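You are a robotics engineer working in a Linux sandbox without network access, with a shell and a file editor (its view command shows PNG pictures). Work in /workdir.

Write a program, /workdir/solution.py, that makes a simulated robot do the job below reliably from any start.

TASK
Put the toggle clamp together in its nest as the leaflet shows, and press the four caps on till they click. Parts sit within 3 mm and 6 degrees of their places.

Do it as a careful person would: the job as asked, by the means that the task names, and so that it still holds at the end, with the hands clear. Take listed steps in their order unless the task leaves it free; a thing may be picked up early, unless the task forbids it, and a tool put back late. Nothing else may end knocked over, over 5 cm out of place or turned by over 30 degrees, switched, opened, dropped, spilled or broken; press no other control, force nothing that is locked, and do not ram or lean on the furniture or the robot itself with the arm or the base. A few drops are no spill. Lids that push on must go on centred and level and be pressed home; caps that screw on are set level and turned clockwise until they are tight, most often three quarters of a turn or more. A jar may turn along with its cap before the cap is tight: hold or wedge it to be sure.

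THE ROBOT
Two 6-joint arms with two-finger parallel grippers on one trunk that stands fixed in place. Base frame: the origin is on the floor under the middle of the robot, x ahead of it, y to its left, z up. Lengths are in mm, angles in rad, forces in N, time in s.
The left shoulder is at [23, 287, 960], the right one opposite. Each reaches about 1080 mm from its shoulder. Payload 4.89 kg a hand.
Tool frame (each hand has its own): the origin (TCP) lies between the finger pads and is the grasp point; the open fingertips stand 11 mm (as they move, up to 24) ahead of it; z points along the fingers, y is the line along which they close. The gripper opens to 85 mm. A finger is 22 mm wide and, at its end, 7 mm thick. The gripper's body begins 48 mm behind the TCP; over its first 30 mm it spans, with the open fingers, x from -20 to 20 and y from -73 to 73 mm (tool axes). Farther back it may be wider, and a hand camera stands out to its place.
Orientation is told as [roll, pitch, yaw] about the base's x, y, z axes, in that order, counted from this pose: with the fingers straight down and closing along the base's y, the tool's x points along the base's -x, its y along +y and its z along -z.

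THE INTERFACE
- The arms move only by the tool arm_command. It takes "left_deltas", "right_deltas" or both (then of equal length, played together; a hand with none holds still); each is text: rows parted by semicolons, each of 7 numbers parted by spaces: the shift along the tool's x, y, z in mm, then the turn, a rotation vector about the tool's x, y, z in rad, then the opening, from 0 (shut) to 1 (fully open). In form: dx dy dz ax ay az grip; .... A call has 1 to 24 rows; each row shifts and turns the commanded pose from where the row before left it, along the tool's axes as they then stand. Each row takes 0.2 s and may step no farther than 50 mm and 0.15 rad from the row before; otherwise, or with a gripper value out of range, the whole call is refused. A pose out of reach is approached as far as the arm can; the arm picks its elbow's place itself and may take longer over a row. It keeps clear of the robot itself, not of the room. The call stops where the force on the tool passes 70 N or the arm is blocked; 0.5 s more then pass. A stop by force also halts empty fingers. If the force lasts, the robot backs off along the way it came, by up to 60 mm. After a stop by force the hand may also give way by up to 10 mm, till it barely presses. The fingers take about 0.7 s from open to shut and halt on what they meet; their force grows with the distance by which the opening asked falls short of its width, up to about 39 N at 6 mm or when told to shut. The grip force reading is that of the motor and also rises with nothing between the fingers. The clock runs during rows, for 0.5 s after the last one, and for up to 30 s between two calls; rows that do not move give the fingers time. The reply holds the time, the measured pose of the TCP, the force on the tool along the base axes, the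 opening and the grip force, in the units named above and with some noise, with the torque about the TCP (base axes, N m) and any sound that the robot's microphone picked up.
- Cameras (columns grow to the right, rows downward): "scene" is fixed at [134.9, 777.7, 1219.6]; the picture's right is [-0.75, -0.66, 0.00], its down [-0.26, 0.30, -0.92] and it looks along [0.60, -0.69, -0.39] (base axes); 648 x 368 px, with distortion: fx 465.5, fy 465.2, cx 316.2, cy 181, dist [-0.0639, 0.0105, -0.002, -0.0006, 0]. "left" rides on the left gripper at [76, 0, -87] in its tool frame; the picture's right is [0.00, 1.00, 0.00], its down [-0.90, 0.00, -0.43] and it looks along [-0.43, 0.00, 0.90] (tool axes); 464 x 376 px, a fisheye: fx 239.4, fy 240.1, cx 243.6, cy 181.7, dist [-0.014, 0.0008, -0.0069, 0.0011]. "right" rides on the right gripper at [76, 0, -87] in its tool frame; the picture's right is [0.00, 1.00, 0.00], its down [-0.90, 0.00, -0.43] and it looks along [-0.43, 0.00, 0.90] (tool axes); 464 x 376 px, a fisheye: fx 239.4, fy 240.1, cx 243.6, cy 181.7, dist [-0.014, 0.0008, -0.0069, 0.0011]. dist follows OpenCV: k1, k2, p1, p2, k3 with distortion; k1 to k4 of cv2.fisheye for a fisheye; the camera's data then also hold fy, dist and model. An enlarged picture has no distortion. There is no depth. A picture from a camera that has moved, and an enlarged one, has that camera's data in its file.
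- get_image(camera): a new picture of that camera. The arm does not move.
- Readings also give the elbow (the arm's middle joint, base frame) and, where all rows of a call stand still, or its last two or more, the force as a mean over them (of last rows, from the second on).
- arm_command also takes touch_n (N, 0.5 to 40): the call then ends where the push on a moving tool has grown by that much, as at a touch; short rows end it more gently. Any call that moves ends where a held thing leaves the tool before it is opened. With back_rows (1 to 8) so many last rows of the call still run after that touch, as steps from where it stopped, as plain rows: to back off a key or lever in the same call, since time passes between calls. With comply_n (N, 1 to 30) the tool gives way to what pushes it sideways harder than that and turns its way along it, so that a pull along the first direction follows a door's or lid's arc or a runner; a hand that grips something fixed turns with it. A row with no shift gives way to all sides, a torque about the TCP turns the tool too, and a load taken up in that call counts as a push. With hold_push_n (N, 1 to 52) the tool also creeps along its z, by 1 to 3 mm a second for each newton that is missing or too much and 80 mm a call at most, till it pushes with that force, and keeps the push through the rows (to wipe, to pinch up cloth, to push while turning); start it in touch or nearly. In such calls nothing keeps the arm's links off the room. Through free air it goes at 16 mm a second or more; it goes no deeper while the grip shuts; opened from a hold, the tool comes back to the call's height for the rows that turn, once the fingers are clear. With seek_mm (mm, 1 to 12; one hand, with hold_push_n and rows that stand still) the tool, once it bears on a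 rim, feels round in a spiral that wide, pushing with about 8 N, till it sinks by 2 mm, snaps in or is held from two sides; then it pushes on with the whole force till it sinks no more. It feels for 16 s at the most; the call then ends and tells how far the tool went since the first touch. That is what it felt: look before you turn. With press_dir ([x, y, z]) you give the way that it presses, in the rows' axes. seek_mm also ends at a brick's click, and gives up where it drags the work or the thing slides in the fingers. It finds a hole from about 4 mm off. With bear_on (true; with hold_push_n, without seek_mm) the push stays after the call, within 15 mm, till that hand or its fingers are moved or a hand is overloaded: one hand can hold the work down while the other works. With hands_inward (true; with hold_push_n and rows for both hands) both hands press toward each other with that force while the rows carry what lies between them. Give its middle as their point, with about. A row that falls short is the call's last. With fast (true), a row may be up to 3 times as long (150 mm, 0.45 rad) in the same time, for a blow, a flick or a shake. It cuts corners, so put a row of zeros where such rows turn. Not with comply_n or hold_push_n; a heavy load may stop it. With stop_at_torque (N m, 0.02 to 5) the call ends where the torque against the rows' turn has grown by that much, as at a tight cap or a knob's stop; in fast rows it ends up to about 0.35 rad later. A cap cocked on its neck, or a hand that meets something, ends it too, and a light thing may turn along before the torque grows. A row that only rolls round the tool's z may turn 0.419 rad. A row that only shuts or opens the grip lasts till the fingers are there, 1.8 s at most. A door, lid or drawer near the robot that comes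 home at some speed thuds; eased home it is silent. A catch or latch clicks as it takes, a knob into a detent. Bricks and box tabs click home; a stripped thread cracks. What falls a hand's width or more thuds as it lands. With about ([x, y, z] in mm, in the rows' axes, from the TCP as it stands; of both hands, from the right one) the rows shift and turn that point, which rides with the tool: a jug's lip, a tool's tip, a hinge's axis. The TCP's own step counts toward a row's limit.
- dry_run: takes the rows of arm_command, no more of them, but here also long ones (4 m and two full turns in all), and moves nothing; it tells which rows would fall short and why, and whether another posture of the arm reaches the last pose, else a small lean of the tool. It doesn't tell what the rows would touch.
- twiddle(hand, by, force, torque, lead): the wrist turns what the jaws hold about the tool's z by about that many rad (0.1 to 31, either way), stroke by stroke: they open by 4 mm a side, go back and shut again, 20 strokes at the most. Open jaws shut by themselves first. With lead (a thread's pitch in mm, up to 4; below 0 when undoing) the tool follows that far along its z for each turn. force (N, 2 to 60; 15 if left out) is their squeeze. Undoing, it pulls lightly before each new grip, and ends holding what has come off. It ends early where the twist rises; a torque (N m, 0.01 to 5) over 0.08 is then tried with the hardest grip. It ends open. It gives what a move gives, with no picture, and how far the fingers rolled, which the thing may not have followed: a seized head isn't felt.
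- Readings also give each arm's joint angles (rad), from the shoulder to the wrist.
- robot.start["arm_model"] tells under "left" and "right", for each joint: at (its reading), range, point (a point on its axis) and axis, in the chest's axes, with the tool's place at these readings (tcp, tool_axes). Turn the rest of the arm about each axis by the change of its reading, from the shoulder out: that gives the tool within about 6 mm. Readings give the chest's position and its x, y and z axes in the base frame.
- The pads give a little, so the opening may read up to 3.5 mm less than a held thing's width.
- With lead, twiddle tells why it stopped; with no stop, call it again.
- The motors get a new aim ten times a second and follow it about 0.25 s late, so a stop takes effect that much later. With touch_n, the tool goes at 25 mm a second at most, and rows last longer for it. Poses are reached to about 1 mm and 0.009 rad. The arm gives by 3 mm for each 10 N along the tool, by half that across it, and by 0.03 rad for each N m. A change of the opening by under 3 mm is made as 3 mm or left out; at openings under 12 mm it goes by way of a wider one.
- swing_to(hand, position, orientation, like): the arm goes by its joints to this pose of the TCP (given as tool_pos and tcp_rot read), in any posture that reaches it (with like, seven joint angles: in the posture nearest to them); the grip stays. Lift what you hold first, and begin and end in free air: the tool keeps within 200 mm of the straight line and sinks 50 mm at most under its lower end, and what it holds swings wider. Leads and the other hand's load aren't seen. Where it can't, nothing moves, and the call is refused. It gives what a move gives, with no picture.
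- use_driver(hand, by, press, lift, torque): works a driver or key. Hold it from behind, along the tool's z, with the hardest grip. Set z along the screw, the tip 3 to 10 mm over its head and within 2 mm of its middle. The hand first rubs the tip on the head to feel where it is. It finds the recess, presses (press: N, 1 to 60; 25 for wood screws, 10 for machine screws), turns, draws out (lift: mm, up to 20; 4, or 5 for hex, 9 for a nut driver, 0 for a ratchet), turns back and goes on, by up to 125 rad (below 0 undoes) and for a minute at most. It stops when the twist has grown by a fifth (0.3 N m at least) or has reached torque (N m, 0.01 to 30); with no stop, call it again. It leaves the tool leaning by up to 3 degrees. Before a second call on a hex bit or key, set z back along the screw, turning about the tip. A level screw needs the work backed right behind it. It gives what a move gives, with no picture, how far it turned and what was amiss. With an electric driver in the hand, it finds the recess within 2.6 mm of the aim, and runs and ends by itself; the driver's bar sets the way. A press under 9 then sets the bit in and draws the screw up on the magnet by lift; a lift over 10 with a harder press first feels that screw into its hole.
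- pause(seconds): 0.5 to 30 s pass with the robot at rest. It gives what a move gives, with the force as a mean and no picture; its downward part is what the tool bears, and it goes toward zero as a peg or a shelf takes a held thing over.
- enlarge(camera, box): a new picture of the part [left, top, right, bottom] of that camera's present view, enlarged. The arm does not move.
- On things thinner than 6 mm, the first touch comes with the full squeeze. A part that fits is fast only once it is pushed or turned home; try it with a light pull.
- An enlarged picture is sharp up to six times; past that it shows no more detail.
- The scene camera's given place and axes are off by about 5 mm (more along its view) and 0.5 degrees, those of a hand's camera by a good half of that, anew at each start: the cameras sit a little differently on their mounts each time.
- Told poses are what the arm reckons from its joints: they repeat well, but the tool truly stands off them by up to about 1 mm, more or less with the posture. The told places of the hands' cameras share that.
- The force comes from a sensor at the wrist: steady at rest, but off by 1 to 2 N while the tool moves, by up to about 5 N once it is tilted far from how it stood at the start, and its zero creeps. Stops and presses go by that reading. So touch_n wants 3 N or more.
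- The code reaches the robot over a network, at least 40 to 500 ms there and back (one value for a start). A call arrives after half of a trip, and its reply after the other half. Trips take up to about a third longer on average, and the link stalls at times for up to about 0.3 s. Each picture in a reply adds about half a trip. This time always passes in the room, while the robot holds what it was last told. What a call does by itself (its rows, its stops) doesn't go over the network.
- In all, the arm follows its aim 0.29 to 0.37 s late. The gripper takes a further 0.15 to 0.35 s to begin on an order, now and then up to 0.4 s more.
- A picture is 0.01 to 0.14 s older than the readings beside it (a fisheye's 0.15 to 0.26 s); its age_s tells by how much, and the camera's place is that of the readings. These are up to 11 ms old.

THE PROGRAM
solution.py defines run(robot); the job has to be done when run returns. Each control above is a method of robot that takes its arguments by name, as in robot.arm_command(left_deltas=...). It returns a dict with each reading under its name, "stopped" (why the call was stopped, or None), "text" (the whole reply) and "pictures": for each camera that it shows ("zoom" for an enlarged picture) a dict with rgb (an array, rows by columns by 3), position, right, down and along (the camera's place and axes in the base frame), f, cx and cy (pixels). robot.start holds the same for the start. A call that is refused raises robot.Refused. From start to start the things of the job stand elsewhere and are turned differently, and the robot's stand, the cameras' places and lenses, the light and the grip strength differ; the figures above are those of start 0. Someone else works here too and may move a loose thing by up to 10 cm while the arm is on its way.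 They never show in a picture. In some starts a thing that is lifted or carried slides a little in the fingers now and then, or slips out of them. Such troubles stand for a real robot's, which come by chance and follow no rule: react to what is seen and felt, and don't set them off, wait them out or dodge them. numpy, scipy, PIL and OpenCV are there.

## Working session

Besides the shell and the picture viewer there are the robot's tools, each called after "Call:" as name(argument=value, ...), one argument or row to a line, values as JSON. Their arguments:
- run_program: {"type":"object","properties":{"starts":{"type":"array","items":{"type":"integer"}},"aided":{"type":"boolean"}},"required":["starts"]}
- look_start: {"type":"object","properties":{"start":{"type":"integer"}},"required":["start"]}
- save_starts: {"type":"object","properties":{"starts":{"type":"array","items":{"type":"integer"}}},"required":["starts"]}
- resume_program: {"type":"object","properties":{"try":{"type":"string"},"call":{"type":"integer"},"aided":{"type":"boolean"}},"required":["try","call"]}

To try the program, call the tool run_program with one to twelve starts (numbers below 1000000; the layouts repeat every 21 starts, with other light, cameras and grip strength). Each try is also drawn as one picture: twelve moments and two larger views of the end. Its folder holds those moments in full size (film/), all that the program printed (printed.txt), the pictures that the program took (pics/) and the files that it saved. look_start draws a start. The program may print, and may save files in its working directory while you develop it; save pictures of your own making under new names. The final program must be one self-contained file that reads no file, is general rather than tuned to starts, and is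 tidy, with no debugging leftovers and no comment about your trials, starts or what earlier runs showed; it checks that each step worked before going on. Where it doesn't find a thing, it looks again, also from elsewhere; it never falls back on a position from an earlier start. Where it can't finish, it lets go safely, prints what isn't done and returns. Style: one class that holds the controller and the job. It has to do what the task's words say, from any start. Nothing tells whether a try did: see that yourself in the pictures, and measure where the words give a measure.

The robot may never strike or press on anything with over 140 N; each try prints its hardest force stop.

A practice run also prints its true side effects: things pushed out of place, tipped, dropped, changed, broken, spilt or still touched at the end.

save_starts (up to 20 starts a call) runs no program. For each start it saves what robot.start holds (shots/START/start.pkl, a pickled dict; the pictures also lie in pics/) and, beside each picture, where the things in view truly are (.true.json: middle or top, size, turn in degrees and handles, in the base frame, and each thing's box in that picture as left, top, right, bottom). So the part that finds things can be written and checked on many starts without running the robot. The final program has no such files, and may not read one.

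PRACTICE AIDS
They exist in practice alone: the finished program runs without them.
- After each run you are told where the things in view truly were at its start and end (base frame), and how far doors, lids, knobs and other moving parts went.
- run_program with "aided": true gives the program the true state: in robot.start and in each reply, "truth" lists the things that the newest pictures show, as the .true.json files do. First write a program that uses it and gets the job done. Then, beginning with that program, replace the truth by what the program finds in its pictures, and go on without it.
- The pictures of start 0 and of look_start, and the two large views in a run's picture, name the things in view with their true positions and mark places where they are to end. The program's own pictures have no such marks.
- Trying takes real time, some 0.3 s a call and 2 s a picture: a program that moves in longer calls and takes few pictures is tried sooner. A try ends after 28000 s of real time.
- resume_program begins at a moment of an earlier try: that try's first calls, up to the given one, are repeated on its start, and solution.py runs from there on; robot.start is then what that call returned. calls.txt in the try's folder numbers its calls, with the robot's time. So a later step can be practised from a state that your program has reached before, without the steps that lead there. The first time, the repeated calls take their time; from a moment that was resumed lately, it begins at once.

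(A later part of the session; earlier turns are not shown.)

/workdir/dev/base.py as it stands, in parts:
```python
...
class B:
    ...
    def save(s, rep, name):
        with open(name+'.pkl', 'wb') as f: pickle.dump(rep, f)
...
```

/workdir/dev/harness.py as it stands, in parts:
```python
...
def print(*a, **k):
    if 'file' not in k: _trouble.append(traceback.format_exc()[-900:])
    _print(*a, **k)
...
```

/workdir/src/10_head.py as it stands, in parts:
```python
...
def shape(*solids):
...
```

View /workdir/runs/020_start94/film.png

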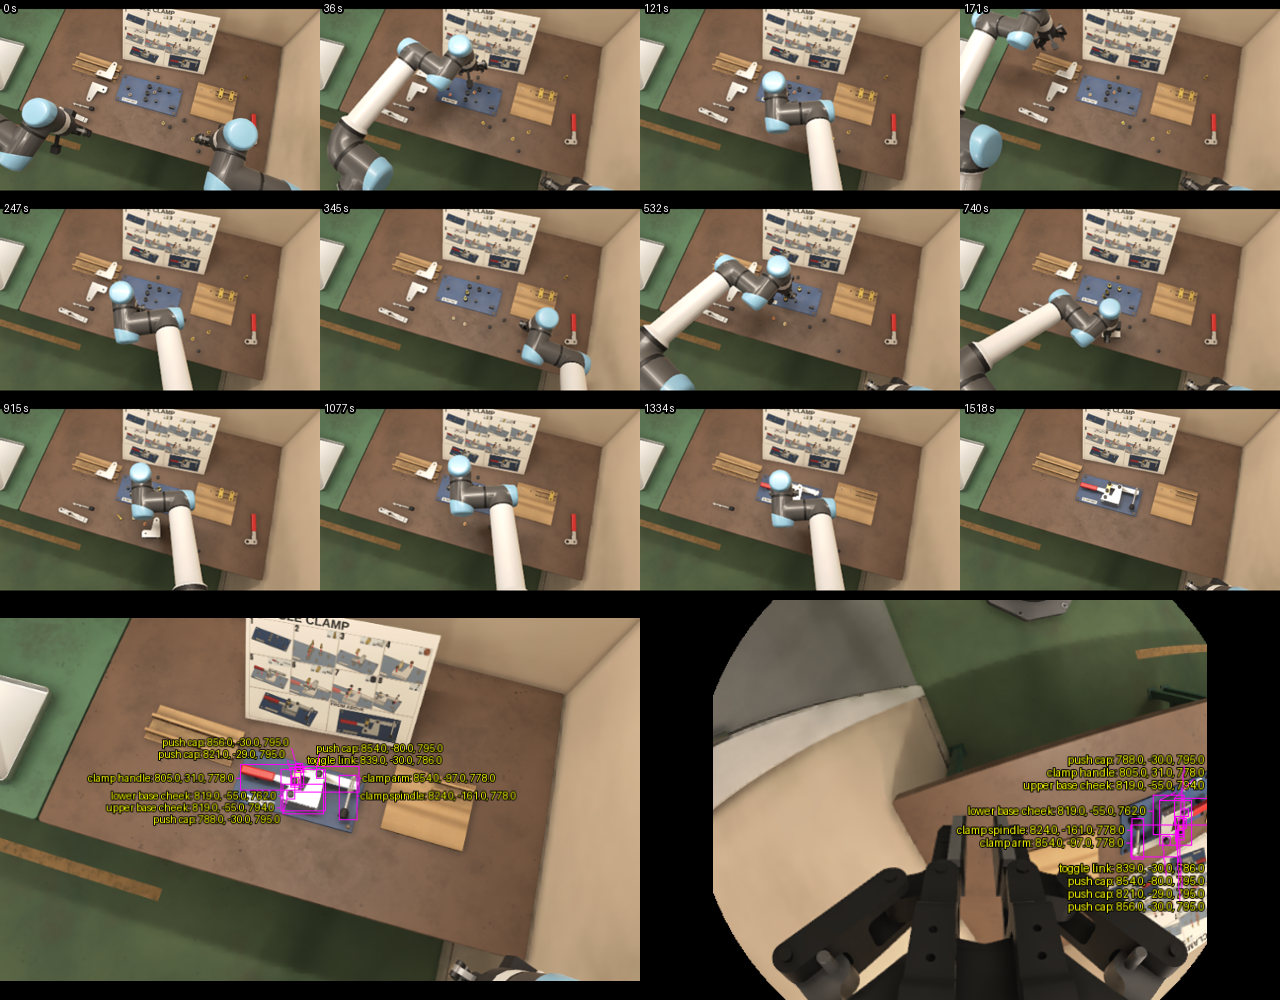

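```bash
cd /workdir && ls runs/020_start94 runs/020_start94/film && cat runs/020_start94/printed.txt | head -30; cp solution.py /tmp/solution_020.py; rm -rf /tmp/src_bak8; cp -r src /tmp/src_bak8; df -h . | tail -1
```

```text
runs/020_start94:
calls.txt
film
film.png
pics
printed.txt
solution.py

runs/020_start94/film:
00_0s.png
01_36s.png
02_121s.png
03_171s.png
04_247s.png
05_345s.png
06_532s.png
07_740s.png
08_915s.png
09_1077s.png
10_1334s.png
11_1518s.png
The clamp is assembled and its four caps have clicked.
/dev/vda        252G   14G   68G  17% /
```

```bash
cd /workdir && python - <<'E'
from PIL import Image
import glob
fs=sorted(glob.glob('runs/020_start94/film/*.png'))[5:11]
ims=[Image.open(f).convert('RGB') for f in fs]
print(ims[0].size)
W,H=ims[0].size
out=Image.new('RGB',(2*760,3*440))
for i,im in enumerate(ims):
    c=im.crop((int(W*.15),int(H*.22),int(W*.75),int(H*.85))).resize((760,440),Image.LANCZOS)
    out.paste(c,((i%2)*760,(i//2)*440))
out.save('/tmp/m.png')
E
head -5 runs/020_start94/calls.txt | cut -c1-250; wc -l runs/020_start94/calls.txt; ls runs/020_start94/pics | head; ls runs/020_start94/pics | wc -l; cat dev/raw.py
```

```text
(640, 400)
1 6.5 s arm_command
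2 9.6 s arm_command
3 9.7 s enlarge
4 11.8 s arm_command
5 11.9 s enlarge
654 runs/020_start94/calls.txt
000_left.json
000_left.png
000_right.json
000_right.png
000_scene.json
000_scene.png
004_zoom.json
004_zoom.png
007_zoom.json
007_zoom.png
318
exec(open('/workdir/dev/lib.py').read())
ims=[]; S=float(sys.argv[1]); cols=int(sys.argv[2])
for a in sys.argv[3:]:
    r,n=a.split(':'); v,st=load_view(f'/workdir/runs/{r}/v{int(n):04d}.pkl')
    im=cv2.resize(v.rgb,None,fx=S,fy=S,interpolation=cv2.INTER_AREA); cv2.putText(im,n,(3,14),0,.5,(255,255,0),1); ims.append(im)
grid(ims,cols,'/tmp/m.png')
```

View /tmp/m.png

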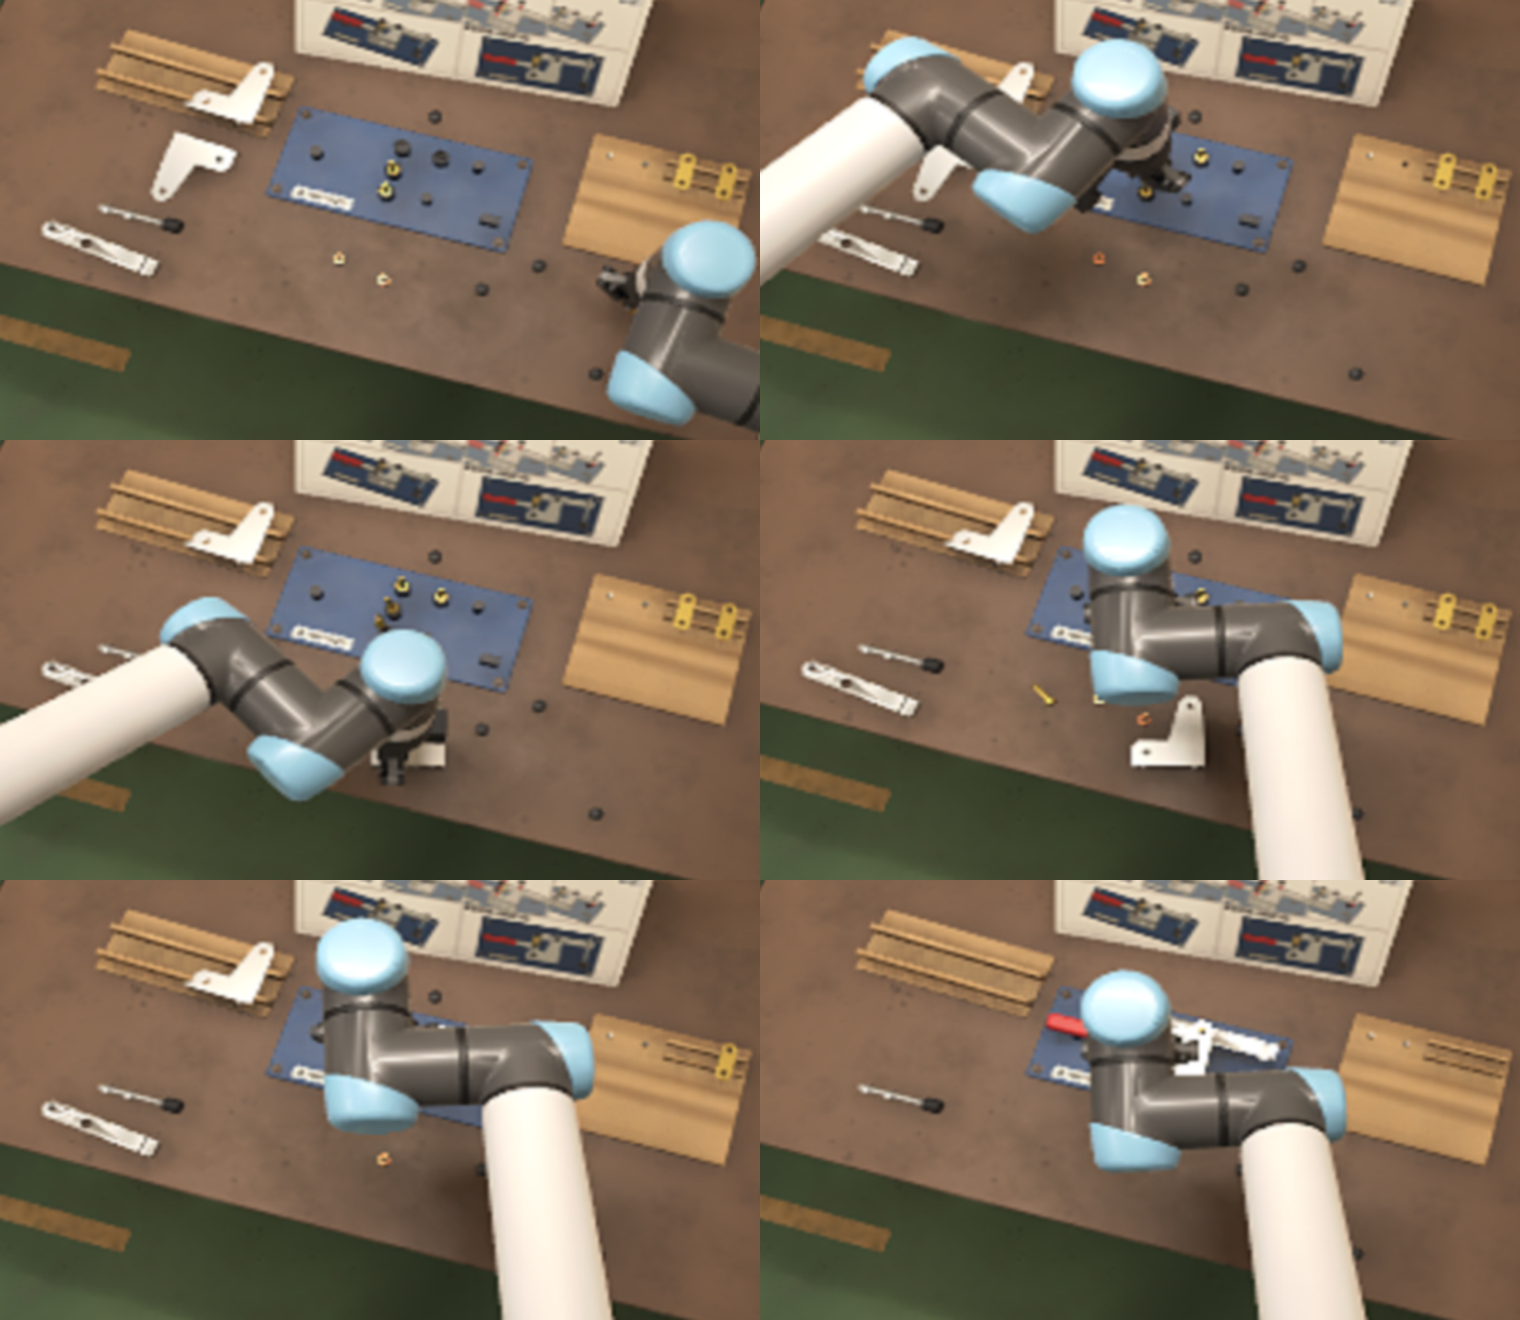

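```bash
cd /workdir && awk '$2>500 && $2<1010' runs/020_start94/calls.txt | awk '{printf "%s:%s:%s  ", $1,$2,substr($4,1,3)} END {print ""}'; ls runs/020_start94/pics | grep png | tr '\n' ' '; cat runs/020_start94/pics/004_zoom.json | head -40
```

```text
206:504.5:arm  207:504.6:enl  208:508.4:arm  209:511.3:arm  210:511.4:enl  211:512.9:arm  212:514.7:arm  213:516.0:arm  214:518.1:arm  215:519.6:arm  216:522.3:arm  217:522.4:enl  218:523.8:arm  219:525.8:arm  220:528.3:arm  221:530.0:arm  222:532.1:arm  223:533.6:arm  224:533.7:enl  225:537.1:arm  226:537.2:enl  227:539.0:arm  228:539.1:enl  229:548.1:arm  230:551.8:arm  231:551.9:enl  232:553.1:arm  233:555.2:arm  234:556.5:arm  235:558.9:arm  236:560.9:arm  237:561.0:enl  238:571.0:arm  239:574.9:arm  240:575.0:enl  241:579.2:arm  242:579.3:enl  243:581.6:arm  244:581.8:enl  245:587.0:arm  246:591.0:arm  247:591.1:enl  248:593.2:arm  249:593.3:enl  250:601.8:arm  251:605.5:arm  252:605.5:enl  253:606.8:arm  254:608.9:arm  255:610.2:arm  256:612.5:arm  257:618.4:arm  258:620.1:arm  259:621.8:arm  260:621.9:enl  261:626.2:arm  262:626.3:enl  263:628.7:arm  264:628.8:enl  265:631.0:arm  266:631.1:enl  267:634.0:arm  268:634.1:enl  269:666.0:arm  270:666.1:enl  271:668.5:arm  272:668.6:enl  273:670.6:arm  274:670.7:enl  275:702.2:arm  276:702.4:enl  277:704.7:arm  278:704.8:enl  279:712.4:arm  280:714.7:arm  281:718.6:arm  282:718.7:enl  283:723.3:arm  284:727.4:arm  285:728.7:arm  286:731.2:arm  287:733.1:arm  288:737.2:arm  289:740.4:arm  290:741.9:arm  291:743.2:arm  292:744.5:arm  293:747.2:arm  294:748.1:arm  295:750.0:arm  296:754.7:arm  297:758.0:arm  298:758.1:enl  299:761.4:arm  300:761.5:enl  301:763.3:arm  302:763.4:enl  303:765.4:arm  304:765.5:enl  305:768.6:arm  306:768.8:enl  307:780.7:arm  308:780.8:enl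  309:784.4:arm  310:784.5:enl  311:786.6:arm  312:786.8:enl  313:807.5:arm  314:807.6:enl  315:810.0:arm  316:810.2:enl  317:818.3:arm  318:822.0:arm  319:822.1:enl  320:824.7:arm  321:826.6:arm  322:827.9:arm  323:830.2:arm  324:832.9:arm  325:836.8:arm  326:841.4:arm  327:842.7:arm  328:845.2:arm  329:849.7:arm  330:854.4:arm  331:854.5:enl  332:858.6:arm  333:861.5:arm  334:863.4:arm  335:868.3:arm  336:872.2:arm  337:872.3:enl  338:876.5:arm  339:876.6:enl  340:878.8:arm  341:878.9:enl  342:891.0:arm  343:891.2:enl  344:896.1:arm  345:898.8:arm  346:898.9:enl  347:900.1:arm  348:902.2:arm  349:903.5:arm  350:905.6:arm  351:906.7:arm  352:909.4:arm  353:909.5:enl  354:911.0:arm  355:913.7:arm  356:915.4:arm  357:917.5:arm  358:919.0:arm  359:919.1:enl  360:923.4:arm  361:927.7:arm  362:927.8:enl  363:933.2:arm  364:937.3:arm  365:937.4:enl  366:938.8:arm  367:941.1:arm  368:942.4:arm  369:944.9:arm  370:950.0:arm  371:952.7:arm  372:952.8:enl  373:954.2:arm  374:957.2:arm  375:958.9:arm  376:961.0:arm  377:963.1:arm  378:963.2:enl  379:969.3:arm  380:972.8:arm  381:972.9:enl  382:977.1:arm  383:977.2:enl  384:985.6:arm  385:987.1:arm  386:991.0:arm  387:991.1:enl  388:994.5:arm  389:996.4:arm  390:997.7:arm  391:1000.2:arm  392:1001.9:arm  393:1004.0:arm  394:1004.0:enl  395:1005.4:arm  
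000_left.png 000_right.png 000_scene.png 004_zoom.png 007_zoom.png 009_zoom.png 012_zoom.png 014_zoom.png 017_zoom.png 022_zoom.png 024_zoom.png 027_zoom.png 029_zoom.png 033_zoom.png 035_zoom.png 038_zoom.png 040_zoom.png 042_zoom.png 045_zoom.png 049_zoom.png 052_zoom.png 054_zoom.png 056_zoom.png 059_zoom.png 061_zoom.png 081_zoom.png 085_zoom.png 087_zoom.png 090_zoom.png 094_zoom.png 097_zoom.png 110_zoom.png 114_zoom.png 128_zoom.png 131_zoom.png 139_zoom.png 147_zoom.png 150_zoom.png 154_zoom.png 161_zoom.png 168_zoom.png 170_zoom.png 173_zoom.png 181_zoom.png 188_zoom.png 190_zoom.png 193_zoom.png 201_zoom.png 209_zoom.png 212_zoom.png 214_zoom.png 218_zoom.png 226_zoom.png 238_zoom.png 240_zoom.png 242_zoom.png 246_zoom.png 249_zoom.png 256_zoom.png 264_zoom.png 266_zoom.png 268_zoom.png 271_zoom.png 278_zoom.png 281_zoom.png 283_zoom.png 285_zoom.png 289_zoom.png 291_zoom.png 294_zoom.png 302_zoom.png 305_zoom.png 307_zoom.png 309_zoom.png 311_zoom.png 314_zoom.png 316_zoom.png 318_zoom.png 321_zoom.png 323_zoom.png 327_zoom.png 344_zoom.png 346_zoom.png 348_zoom.png 350_zoom.png 352_zoom.png 355_zoom.png 357_zoom.png 359_zoom.png 361_zoom.png 363_zoom.png 367_zoom.png 379_zoom.png 386_zoom.png 388_zoom.png 390_zoom.png 392_zoom.png 395_zoom.png 402_zoom.png 409_zoom.png 412_zoom.png 415_zoom.png 422_zoom.png 428_zoom.png 432_zoom.png 434_zoom.png 438_zoom.png 445_zoom.png 452_zoom.png 455_zoom.png 458_zoom.png 465_zoom.png 472_zoom.png 474_zoom.png 477_zoom.png 485_zoom.png 491_zoom.png 493_zoom.png 496_zoom.png 503_zoom.png 509_zoom.png 511_zoom.png 514_zoom.png 522_zoom.png 530_zoom.png 532_zoom.png 535_zoom.png 542_zoom.png 551_zoom.png 553_zoom.png 556_zoom.png 563_zoom.png 570_zoom.png 573_zoom.png 575_zoom.png 580_zoom.png 587_zoom.png 594_zoom.png 597_zoom.png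 600_zoom.png 607_zoom.png 616_zoom.png 618_zoom.png 621_zoom.png 628_zoom.png 636_zoom.png 638_zoom.png 641_zoom.png 648_zoom.png 657_zoom.png 659_zoom.png 662_zoom.png 669_zoom.png 677_zoom.png 679_zoom.png 681_zoom.png 684_zoom.png 691_zoom.png 712_zoom.png {"position": [825.9, -70.9, 962.6], "right": [0.4027, 0.9153, -0.0043], "down": [0.8275, -0.362, 0.4292], "along": [0.3912, -0.1764, -0.9032], "f": 420.4, "cx": 233.5, "cy": 459.5, "age_s": 0.177}
```

```bash
cd /workdir && cat src/70_job.py
```

```text
    # ------------------------------------------------------------ handling

    def gripping(self, hand):
        """Whether the fingers still stand as far apart as the held part is wide."""
        return max(0.4, self.held.width - 4.5) < self.opening(hand) < self.held.width + 4

    def kept(self, hand):
        """Whether the hand still has its part; if not, note where to look for it."""
        if self.held is not None and not self.gripping(hand):
            self.lost.append(carry(self.tool(hand) @ self.held.in_hand, self.held.form.middle) * (1, 1, 0))
            self.held = None
        return self.held is not None

    def release(self, hand, toppling=False):
        """Let go and rise. From a toppling part the fingers first back away and open further, lest it jam in them."""
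        width, self.held = self.held.width, None
        self.set_gap(hand, width + 2 * PLAY)
        for back in (12, 38) if toppling else ():
            self.slide(hand, self.tool(hand) @ pose(-back * UP), 4, touch_n=10)
            self.set_gap(hand, min(width + 25, FULL_GAP))
        self.withdraw(hand, width)

    def withdraw(self, hand, width):
        """Rise from among the parts, at first along the fingers' faces."""
        tool = self.tool(hand)
        top = self.above(tool, width) if self.held is None else self.above_with_load(tool)
        start = shifted(tool, 12 * along_pads(tool))
        top[:2, 3] = start[:2, 3]
        rise = np.linspace(start, top, int(length(top - start) / 15) + 2)
        self.send(hand, [*np.linspace(tool, start, 4)[1:], *rise[1:]])

    def above_with_load(self, tool):
        rise = self.cruise() - carry(tool @ self.held.in_hand, self.held.form.sparse)[:, 2].min()
        return max(self.above(tool, self.held.width), shifted(tool, rise * UP), key=lambda frame: frame[2, 3])

    def pinpoint(self, part, hand, views):
        """Look at a part from just over its grasp; return whether it still lies as the views showed it."""
        view, before = self.look(hand, middle_of(part), min(part.form.radius + 10, 70)), part.frame
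        if len(seen_outline(view, part, [thing for thing in self.things if thing.fitted])[0]) < 15:
            return True
        tilt = 0.1 if part.name == "lower cheek" else 0.002 if part.name in SMALL else 0.015
        match(part, [*views, view], (2, 2, 1, tilt, tilt, 0.05), (3, 3, 4, 0.1, 0.1, 0.05), self.neighbours(part))
        edges, colours = agreement(view, part, self.neighbours(part))
        return edges > 0.5 and colours > 0.2 and pose_gap(part.form, before, part.frame) < 5

    def reach_for(self, move, views):
        """Bring the open fingers around a part; return whether they got there."""
        hand, part = move.hand, move.part
        grasp = part.frame @ move.hold
        near = shifted(grasp, 10 * along_pads(grasp))
        self.gap[hand] = move.width + 2 * PLAY
        self.travel(hand, shifted(self.above(grasp, move.width), (near - grasp)[:3, 3] * (1, 1, 0)))
        if self.slide(hand, near, 5, touch_n=TOUCH) or not self.pinpoint(part, hand, views):
            return False
        grasp = part.frame @ move.hold
        self.slide(hand, shifted(grasp, 6 * along_pads(grasp)), 2)
        if part.name == "link" or part.name == "lower cheek" and not move.final:  # thin, so held as low as may be
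            self.slide(hand, shifted(grasp, -4.5 * UP), 0.6, touch_n=3)
        elif self.slide(hand, grasp, 1, touch_n=TOUCH):
            self.slide(hand, shifted(self.tool(hand), 0.5 * UP))
        return (self.tool(hand) - grasp)[2, 3] < (0.8 if part.name == "link" else 2)

    def pick(self, move, views):
        """Take a part and lift it; return whether the hand has it."""
        hand, part = move.hand, move.part
        part.frame = move.source
        if not self.reach_for(move, views):
            self.withdraw(hand, move.width)
            return False
        self.set_gap(hand, 0)
        part.in_hand, part.width, part.move = inverse(self.tool(hand)) @ part.frame, move.width, move
        part.in_hand[1] = inverse(move.hold)[1]
        part.in_hand[:3, :3] = Rotation.from_matrix(part.in_hand[:3, :3]).as_matrix()
        self.held = part
        if not self.gripping(hand):
            self.release(hand)
            return False
        self.forget(part)
        part.form = self.shapes[part.name]
        self.withdraw(hand, move.width)
        return self.kept(hand)

    def check_hold(self, hand):
        """See how the part sits in the fingers, in which it may have slid; return whether that is clear."""
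        part, tool = self.held, self.tool(hand)
        part.frame = tool @ part.in_hand
        view = self.look(hand, middle_of(part), min(part.form.radius + 30, 80))
        across, sight = tool[:3, 1], middle_of(part) - view.camera[:3, 3]
        depth = unit(sight - across * (across @ sight))
        tilt = 0.005 if part.name in ROUND else 0.02
        share = match(part, [view], (0.8, 0.6, 0.15, tilt, tilt, 0.01), (5, 0.6, 5, 0.02, 0.2, 0.02),
                      axes=np.c_[np.cross(across, depth), across, depth])
        if share > 0.6:
            part.in_hand = inverse(tool) @ part.frame
        return share > 0.6

    def hover(self, hand, goal, height):
        """Carry the held part to a height over a goal; return whether the hand still has it."""
        tool = goal @ inverse(self.held.in_hand)
        self.travel(hand, self.above_with_load(tool))
        if self.kept(hand):
            self.slide(hand, shifted(tool, height * UP), 5, touch_n=TOUCH)
        return self.kept(hand)

    def set_down(self, hand, goal, fall=0):
        """Lower the held part onto a goal, or to a fall above it, and let go; return whether it lies there."""
        part = self.held
        if self.hover(hand, goal, fall + 12):
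            self.slide(hand, shifted(goal @ inverse(part.in_hand), (fall - 1 if fall else -5) * UP), 0.8, touch_n=TOUCH)
        if not self.kept(hand):
            self.withdraw(hand, part.width)
            return False
        part.frame = self.tool(hand) @ part.in_hand
        if part.fallen and part.name not in SMALL:  # it may topple, and has to be looked for
            self.lost.append(middle_of(part))
            self.release(hand, toppling=True)
            return False
        part.fallen = False
        self.things.append(part)
        self.release(hand)
        return True

    def drag(self, part, hand, tool, shift):
        """Put the shut fingertips on a part and slide it by a shift; it then has to be looked for."""
        self.gap[hand] = 0
        self.travel(hand, self.above(tool, 0))
        blocked = self.slide(hand, shifted(tool, 3 * UP), 5, touch_n=TOUCH)
        if not blocked and self.slide(hand, shifted(tool, -6 * UP), 0.6, touch_n=3):
            self.slide(hand, shifted(self.tool(hand), shift), 2, **self.pressing(hand, 6))
        self.withdraw(hand, 0)
        self.forget(part)
        self.lost.append(middle_of(part) + shift)
        self.setbacks.append(tool)

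    def insert(self, hand, goal, entry):
        """Lower the held part from the height entry into its seat, feeling for it; return whether it went in."""
        part = self.held
        tool = goal @ inverse(part.in_hand)

        def short():
            return self.kept(hand) and (self.tool(hand) - tool)[2, 3] > 3.5
        self.slide(hand, shifted(tool, (entry + 3) * UP), 2, touch_n=TOUCH)
        if part.name == "spindle":  # it would turn in the fingers under a push, so it tries places along its axis
            for offset in (0, 0.9, -0.9, 0.45, -0.45, 1.6, -1.6):
                if short():
                    trial = shifted(tool, offset * goal[:3, 2])
                    self.slide(hand, shifted(self.tool(hand), 2.5 * UP), 1)
                    self.slide(hand, shifted(trial, (entry + 1) * UP), 1)
                    self.slide(hand, shifted(trial, -UP), 0.6, touch_n=3)
        else:
            self.slide(hand, shifted(tool, -UP), 1.2, touch_n=5)
            for _ in range(1 if part.name in ROUND else 2):  # a flat part has two holes to find
                if short():
                    self.stand(hand, 4, seek_mm=3, **self.pressing(hand, 10))
        if short() or not self.kept(hand):
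            return False
        if part.name not in ROUND:  # a small stir frees a hole that hangs on the taper of its pin
            here = self.tool(hand)
            self.send(hand, [shifted(here, spot) for spot in at_height(ring(1.2, count=10), 0)] + [here] * 2)
        return True

    def press_cap(self, hand):
        """Press the held cap on; return whether it clicked."""
        before = self.clicks
        for force in (32, 45):
            if self.clicks == before:
                self.stand(hand, 12, **self.pressing(hand, force))
        self.slide(hand, shifted(self.tool(hand), 0.3 * UP))
        return self.clicks > before

    def deliver(self, move):
        """Fit the held part into its seat, or else put it back; return whether it is fitted."""
        hand, part, goal = move.hand, self.held, shifted(move.goal, move.fall * UP)
        entry = max({"pin": 20, "spindle": 43}.get(part.name, PIN_TIP) - goal[2, 3], 0)
        for _ in range(2):
            if not self.hover(hand, goal, entry + 8) or not self.check_hold(hand):
                break
            if pose_gap(part.form, part.in_hand, inverse(move.hold)) > 5.5 and np.isinf(
                    self.strain(hand, (goal @ inverse(part.in_hand))[None], move.width, self.obstacles(), True)[0]):
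                break
            if self.insert(hand, goal, entry):
                part.clicked = part.name == "cap" and self.press_cap(hand)
                self.release(hand)
                return self.confirm(part, move.goal, hand)
            if not self.kept(hand):
                break
            self.withdraw(hand, move.width)
        self.withdraw(hand, move.width)
        if self.kept(hand):
            self.set_down(hand, move.source)
        elif part.name != "cap" and length((self.lost[-1] - carry(goal, part.form.middle))[:2]) < 15:
            return self.confirm(part, move.goal, hand)  # it slipped out over its seat and may have dropped in
        return False

    def confirm(self, part, seat, hand):
        """Look whether a part that has left the hand lies in its seat, and if it does not, where else."""
        self.things.append(part)
        views = []
        for sight in SLANTS:
            part.frame = seat
            views.append(self.go_and_look(hand, middle_of(part), max(part.form.radius + 15, 50), 200, sight=sight))
            share = match(part, views, *SEAT_SPREADS, self.neighbours(part))
            if share > 0.75 - 0.1 * (len(views) - 1) and lies_in(part, seat):
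                part.frame, part.fitted = seat, True
                return True
        if share < 0.6:
            self.forget(part)
            self.lost.append(middle_of(part))
        return False

    # ------------------------------------------------------------ the job

    def next_move(self, name, seat, choosy):
        """The part to handle next for a step, and how, if there is a way. What lies in the way is cleared first."""
        for stray in filter(self.in_the_way, self.loose()):
            tries = sum(length(tool[:3, 3] - middle_of(stray)) < stray.form.radius + 15 for tool in self.setbacks)
            usable = stray.name == name and (name in SMALL or not stray.fallen)
            if not usable and tries < 6 and (move := self.plan(stray, None)):
                return move.part, move
        if not self.look_for(lambda: bool(self.loose(name))):
            raise RuntimeError(f"no {name} is to be seen")
        wanted = sorted(self.loose(name), key=lambda thing: (thing.extra, length(middle_of(thing) - seat[:3, 3])))
        for part in wanted:
            if move := self.plan(part, seat, choosy):
                return move.part, move
        return wanted[0], None

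    def fit_part(self, name, seat):
        """Work on one step of the leaflet; return whether it is done, or else a mishap has broken it off.

        Every part is looked at closely before it is taken.
        """
        inspected, detours = None, 0
        for _ in range(20):
            part, move = self.next_move(name, seat, detours == 0)
            hand = self.best_hand(middle_of(part), 200) if move is None else move.hand
            if inspected is None or inspected.hand != hand or length(inspected.point - middle_of(part)) > 15:
                inspected = SimpleNamespace(hand=hand, point=middle_of(part), views=self.inspect(part, hand))
                self.find_lost()
                continue
            if move is None and (drag := self.best_drag(part)):
                self.drag(part, *drag)
                return False
            if move is None or detours > 3:
                break
            if not self.pick(move, inspected.views):
                self.setbacks.append(move.source @ move.hold)
                return False
            if not (self.deliver(move) if move.final else self.set_down(hand, move.goal, move.fall)):
                self.setbacks.append(move.goal @ move.hold)
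                return False
            if move.final:
                return True
            inspected, detours = None, detours + (move.part.name == name)
        raise RuntimeError(f"there is no way to fit the {name}")

    def prepare(self):
        self.find_workplace()
        for hand in HANDS:
            self.calibrate(hand)
        if not self.hands:
            raise RuntimeError("no hand has a clear view of the nest")
        self.survey()
        for hand in self.hands:
            self.feel_bench(hand)
        self.look_for(self.complete)

    def assemble(self):
        mishaps = 0
        while self.steps_left():
            name, seat = self.steps_left()[0]
            if mishaps > 6 or self.readings["t"] > TIME_LIMIT:
                raise RuntimeError(f"the {name} could not be fitted")
            mishaps = 0 if self.fit_part(name, self.arm_shift() @ seat if name == "spindle" else seat) else mishaps + 1
            if mishaps:
                self.find_lost()
                self.check_pins()

    def steps_left(self):
        fitted = [thing for thing in self.things if thing.fitted]
        return [(name, seat) for name, seat in STEPS if not any(
            thing.name == name and length(middle_of(thing) - carry(seat, thing.form.middle)) < 6 for thing in fitted)]

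    def arm_shift(self):
        """How the arm, which has play on its pins, lies off its seat."""
        arm = next(thing for thing in self.things if thing.name == "arm" and thing.fitted)
        seat, end = arm.frame, carry(arm.frame, (115, -2, 12))
        view = self.go_and_look(next(iter(self.hands)), end, 50, 190)
        fit(arm, [view], (0.3, 1.5, 0.05, 1e-3, 1e-3, 0.015), (2.5, 2, 1.4, 1, 0.7, 0.5), self.neighbours(arm))
        found, arm.frame = arm.frame, seat
        return pose(carry(found, (130.4, -2, 6)) - carry(seat, (130.4, -2, 6)))

    def let_go(self):
        """Put a held part back where it was taken, or else down where it is."""
        if self.held is None:
            return
        hand = self.held.move.hand
        try:
            self.set_down(hand, self.held.move.source)
        except (RuntimeError, self.robot.Refused):
            if self.kept(hand):
                self.slide(hand, shifted(self.tool(hand), -(self.tool(hand)[2, 3] + PLATE) * UP), 4, touch_n=TOUCH)
                self.lost.append(self.tool(hand)[:3, 3] * (1, 1, 0))
                self.release(hand)

    def attempt(self, *tasks):
        """Do some tasks in turn; return whether all of them ended well."""
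        try:
            for task in tasks:
                task()
        except (RuntimeError, self.robot.Refused) as trouble:
            print(f"Trouble: {trouble}.")
            return False
        return True

    def run(self):
        if any(self.attempt(self.prepare) for _ in range(2)):
            if not self.attempt(self.assemble):
                any(self.attempt(self.let_go, self.survey, self.assemble) for _ in range(2))
            self.attempt(self.let_go, lambda: self.travel(HANDS[0], self.parking(HANDS[0])))
        undone = [f"fit the {name}" for name, _ in self.steps_left()]
        undone += ["click a cap home" for cap in self.things if cap.name == "cap" and cap.fitted and not cap.clicked]
        print(f"Not done: {', '.join(undone)}." if undone else "The clamp is assembled and its four caps have clicked.")
```

```bash
cd /workdir && cat > /tmp/sheet.py <<'E'
import sys,glob,cv2,numpy as np
run,a,b,cols=sys.argv[1],int(sys.argv[2]),int(sys.argv[3]),int(sys.argv[4]); S=int(sys.argv[5]) if len(sys.argv)>5 else 250
fs=[f for f in sorted(glob.glob(f'/workdir/runs/{run}/pics/*_zoom.png')) if a<=int(f.split('/')[-1][:3])<=b]
ims=[]
for f in fs:
    im=cv2.imread(f); s=S/max(im.shape[:2]); im=cv2.resize(im,None,fx=s,fy=s,interpolation=cv2.INTER_AREA)
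    c=np.zeros((S,S,3),np.uint8); c[:im.shape[0],:im.shape[1]]=im[:S,:S]
    cv2.putText(c,f.split('/')[-1][:3],(3,16),0,.6,(0,255,255),2); ims.append(c)
while len(ims)%cols: ims.append(np.zeros((S,S,3),np.uint8))
cv2.imwrite('/tmp/m.png',np.vstack([np.hstack(ims[i:i+cols]) for i in range(0,len(ims),cols)]))
E
python /tmp/sheet.py 020_start94 256 402 7 230
```

```text
(no output)
```

View /tmp/m.png

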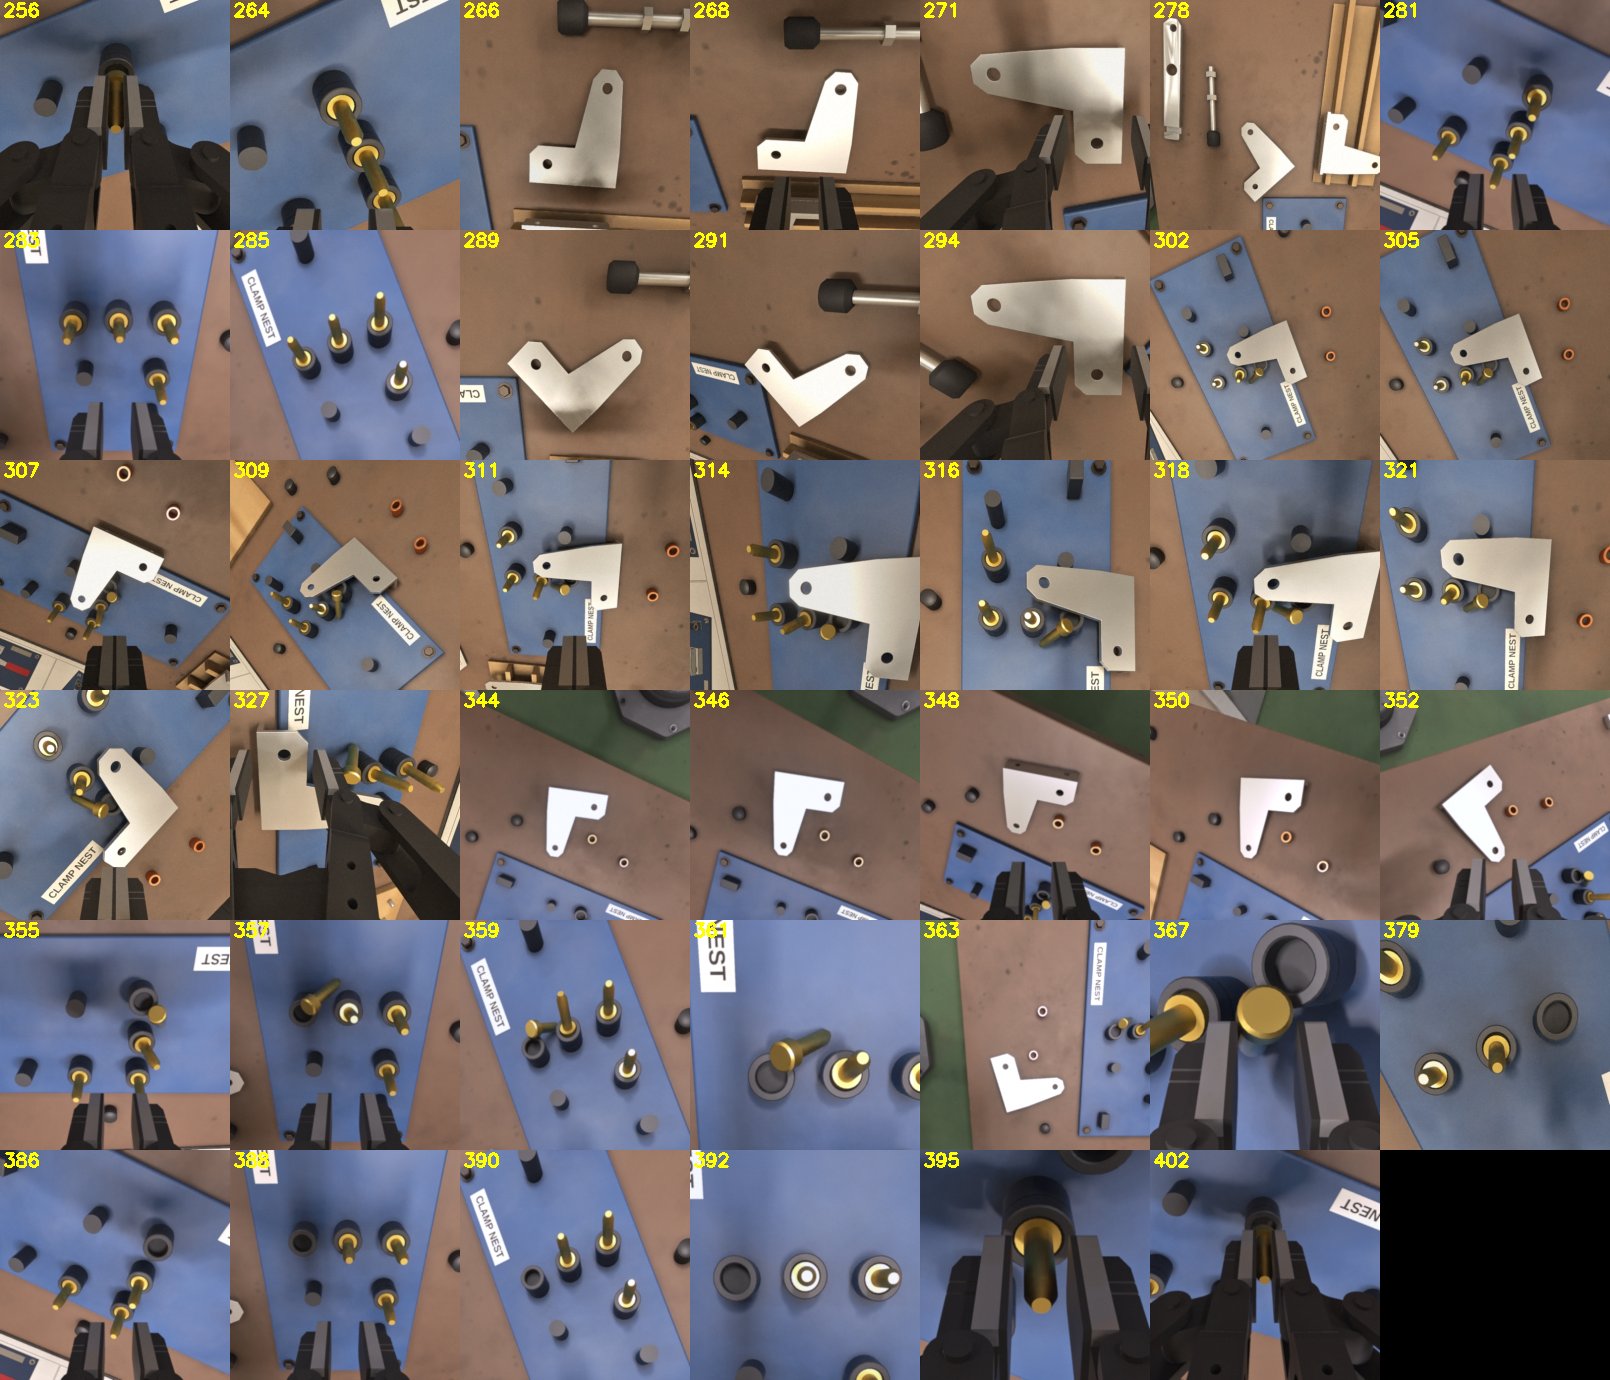

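```bash
cd /workdir && python - <<'E'
import cv2,numpy as np,glob
ims=[]
for d in sorted(glob.glob('runs/020_start*')):
    f=sorted(glob.glob(d+'/film/*.png'))[-1]
    im=cv2.imread(f); im=cv2.resize(im,(512,320),interpolation=cv2.INTER_AREA); cv2.putText(im,d[9:],(3,16),0,.6,(0,255,255),2); ims.append(im)
ims+= [np.zeros_like(ims[0])]*2
cv2.imwrite('/tmp/m.png',np.vstack([np.hstack(ims[i:i+3]) for i in range(0,12,3)]))
E
```

```text
(no output)
```

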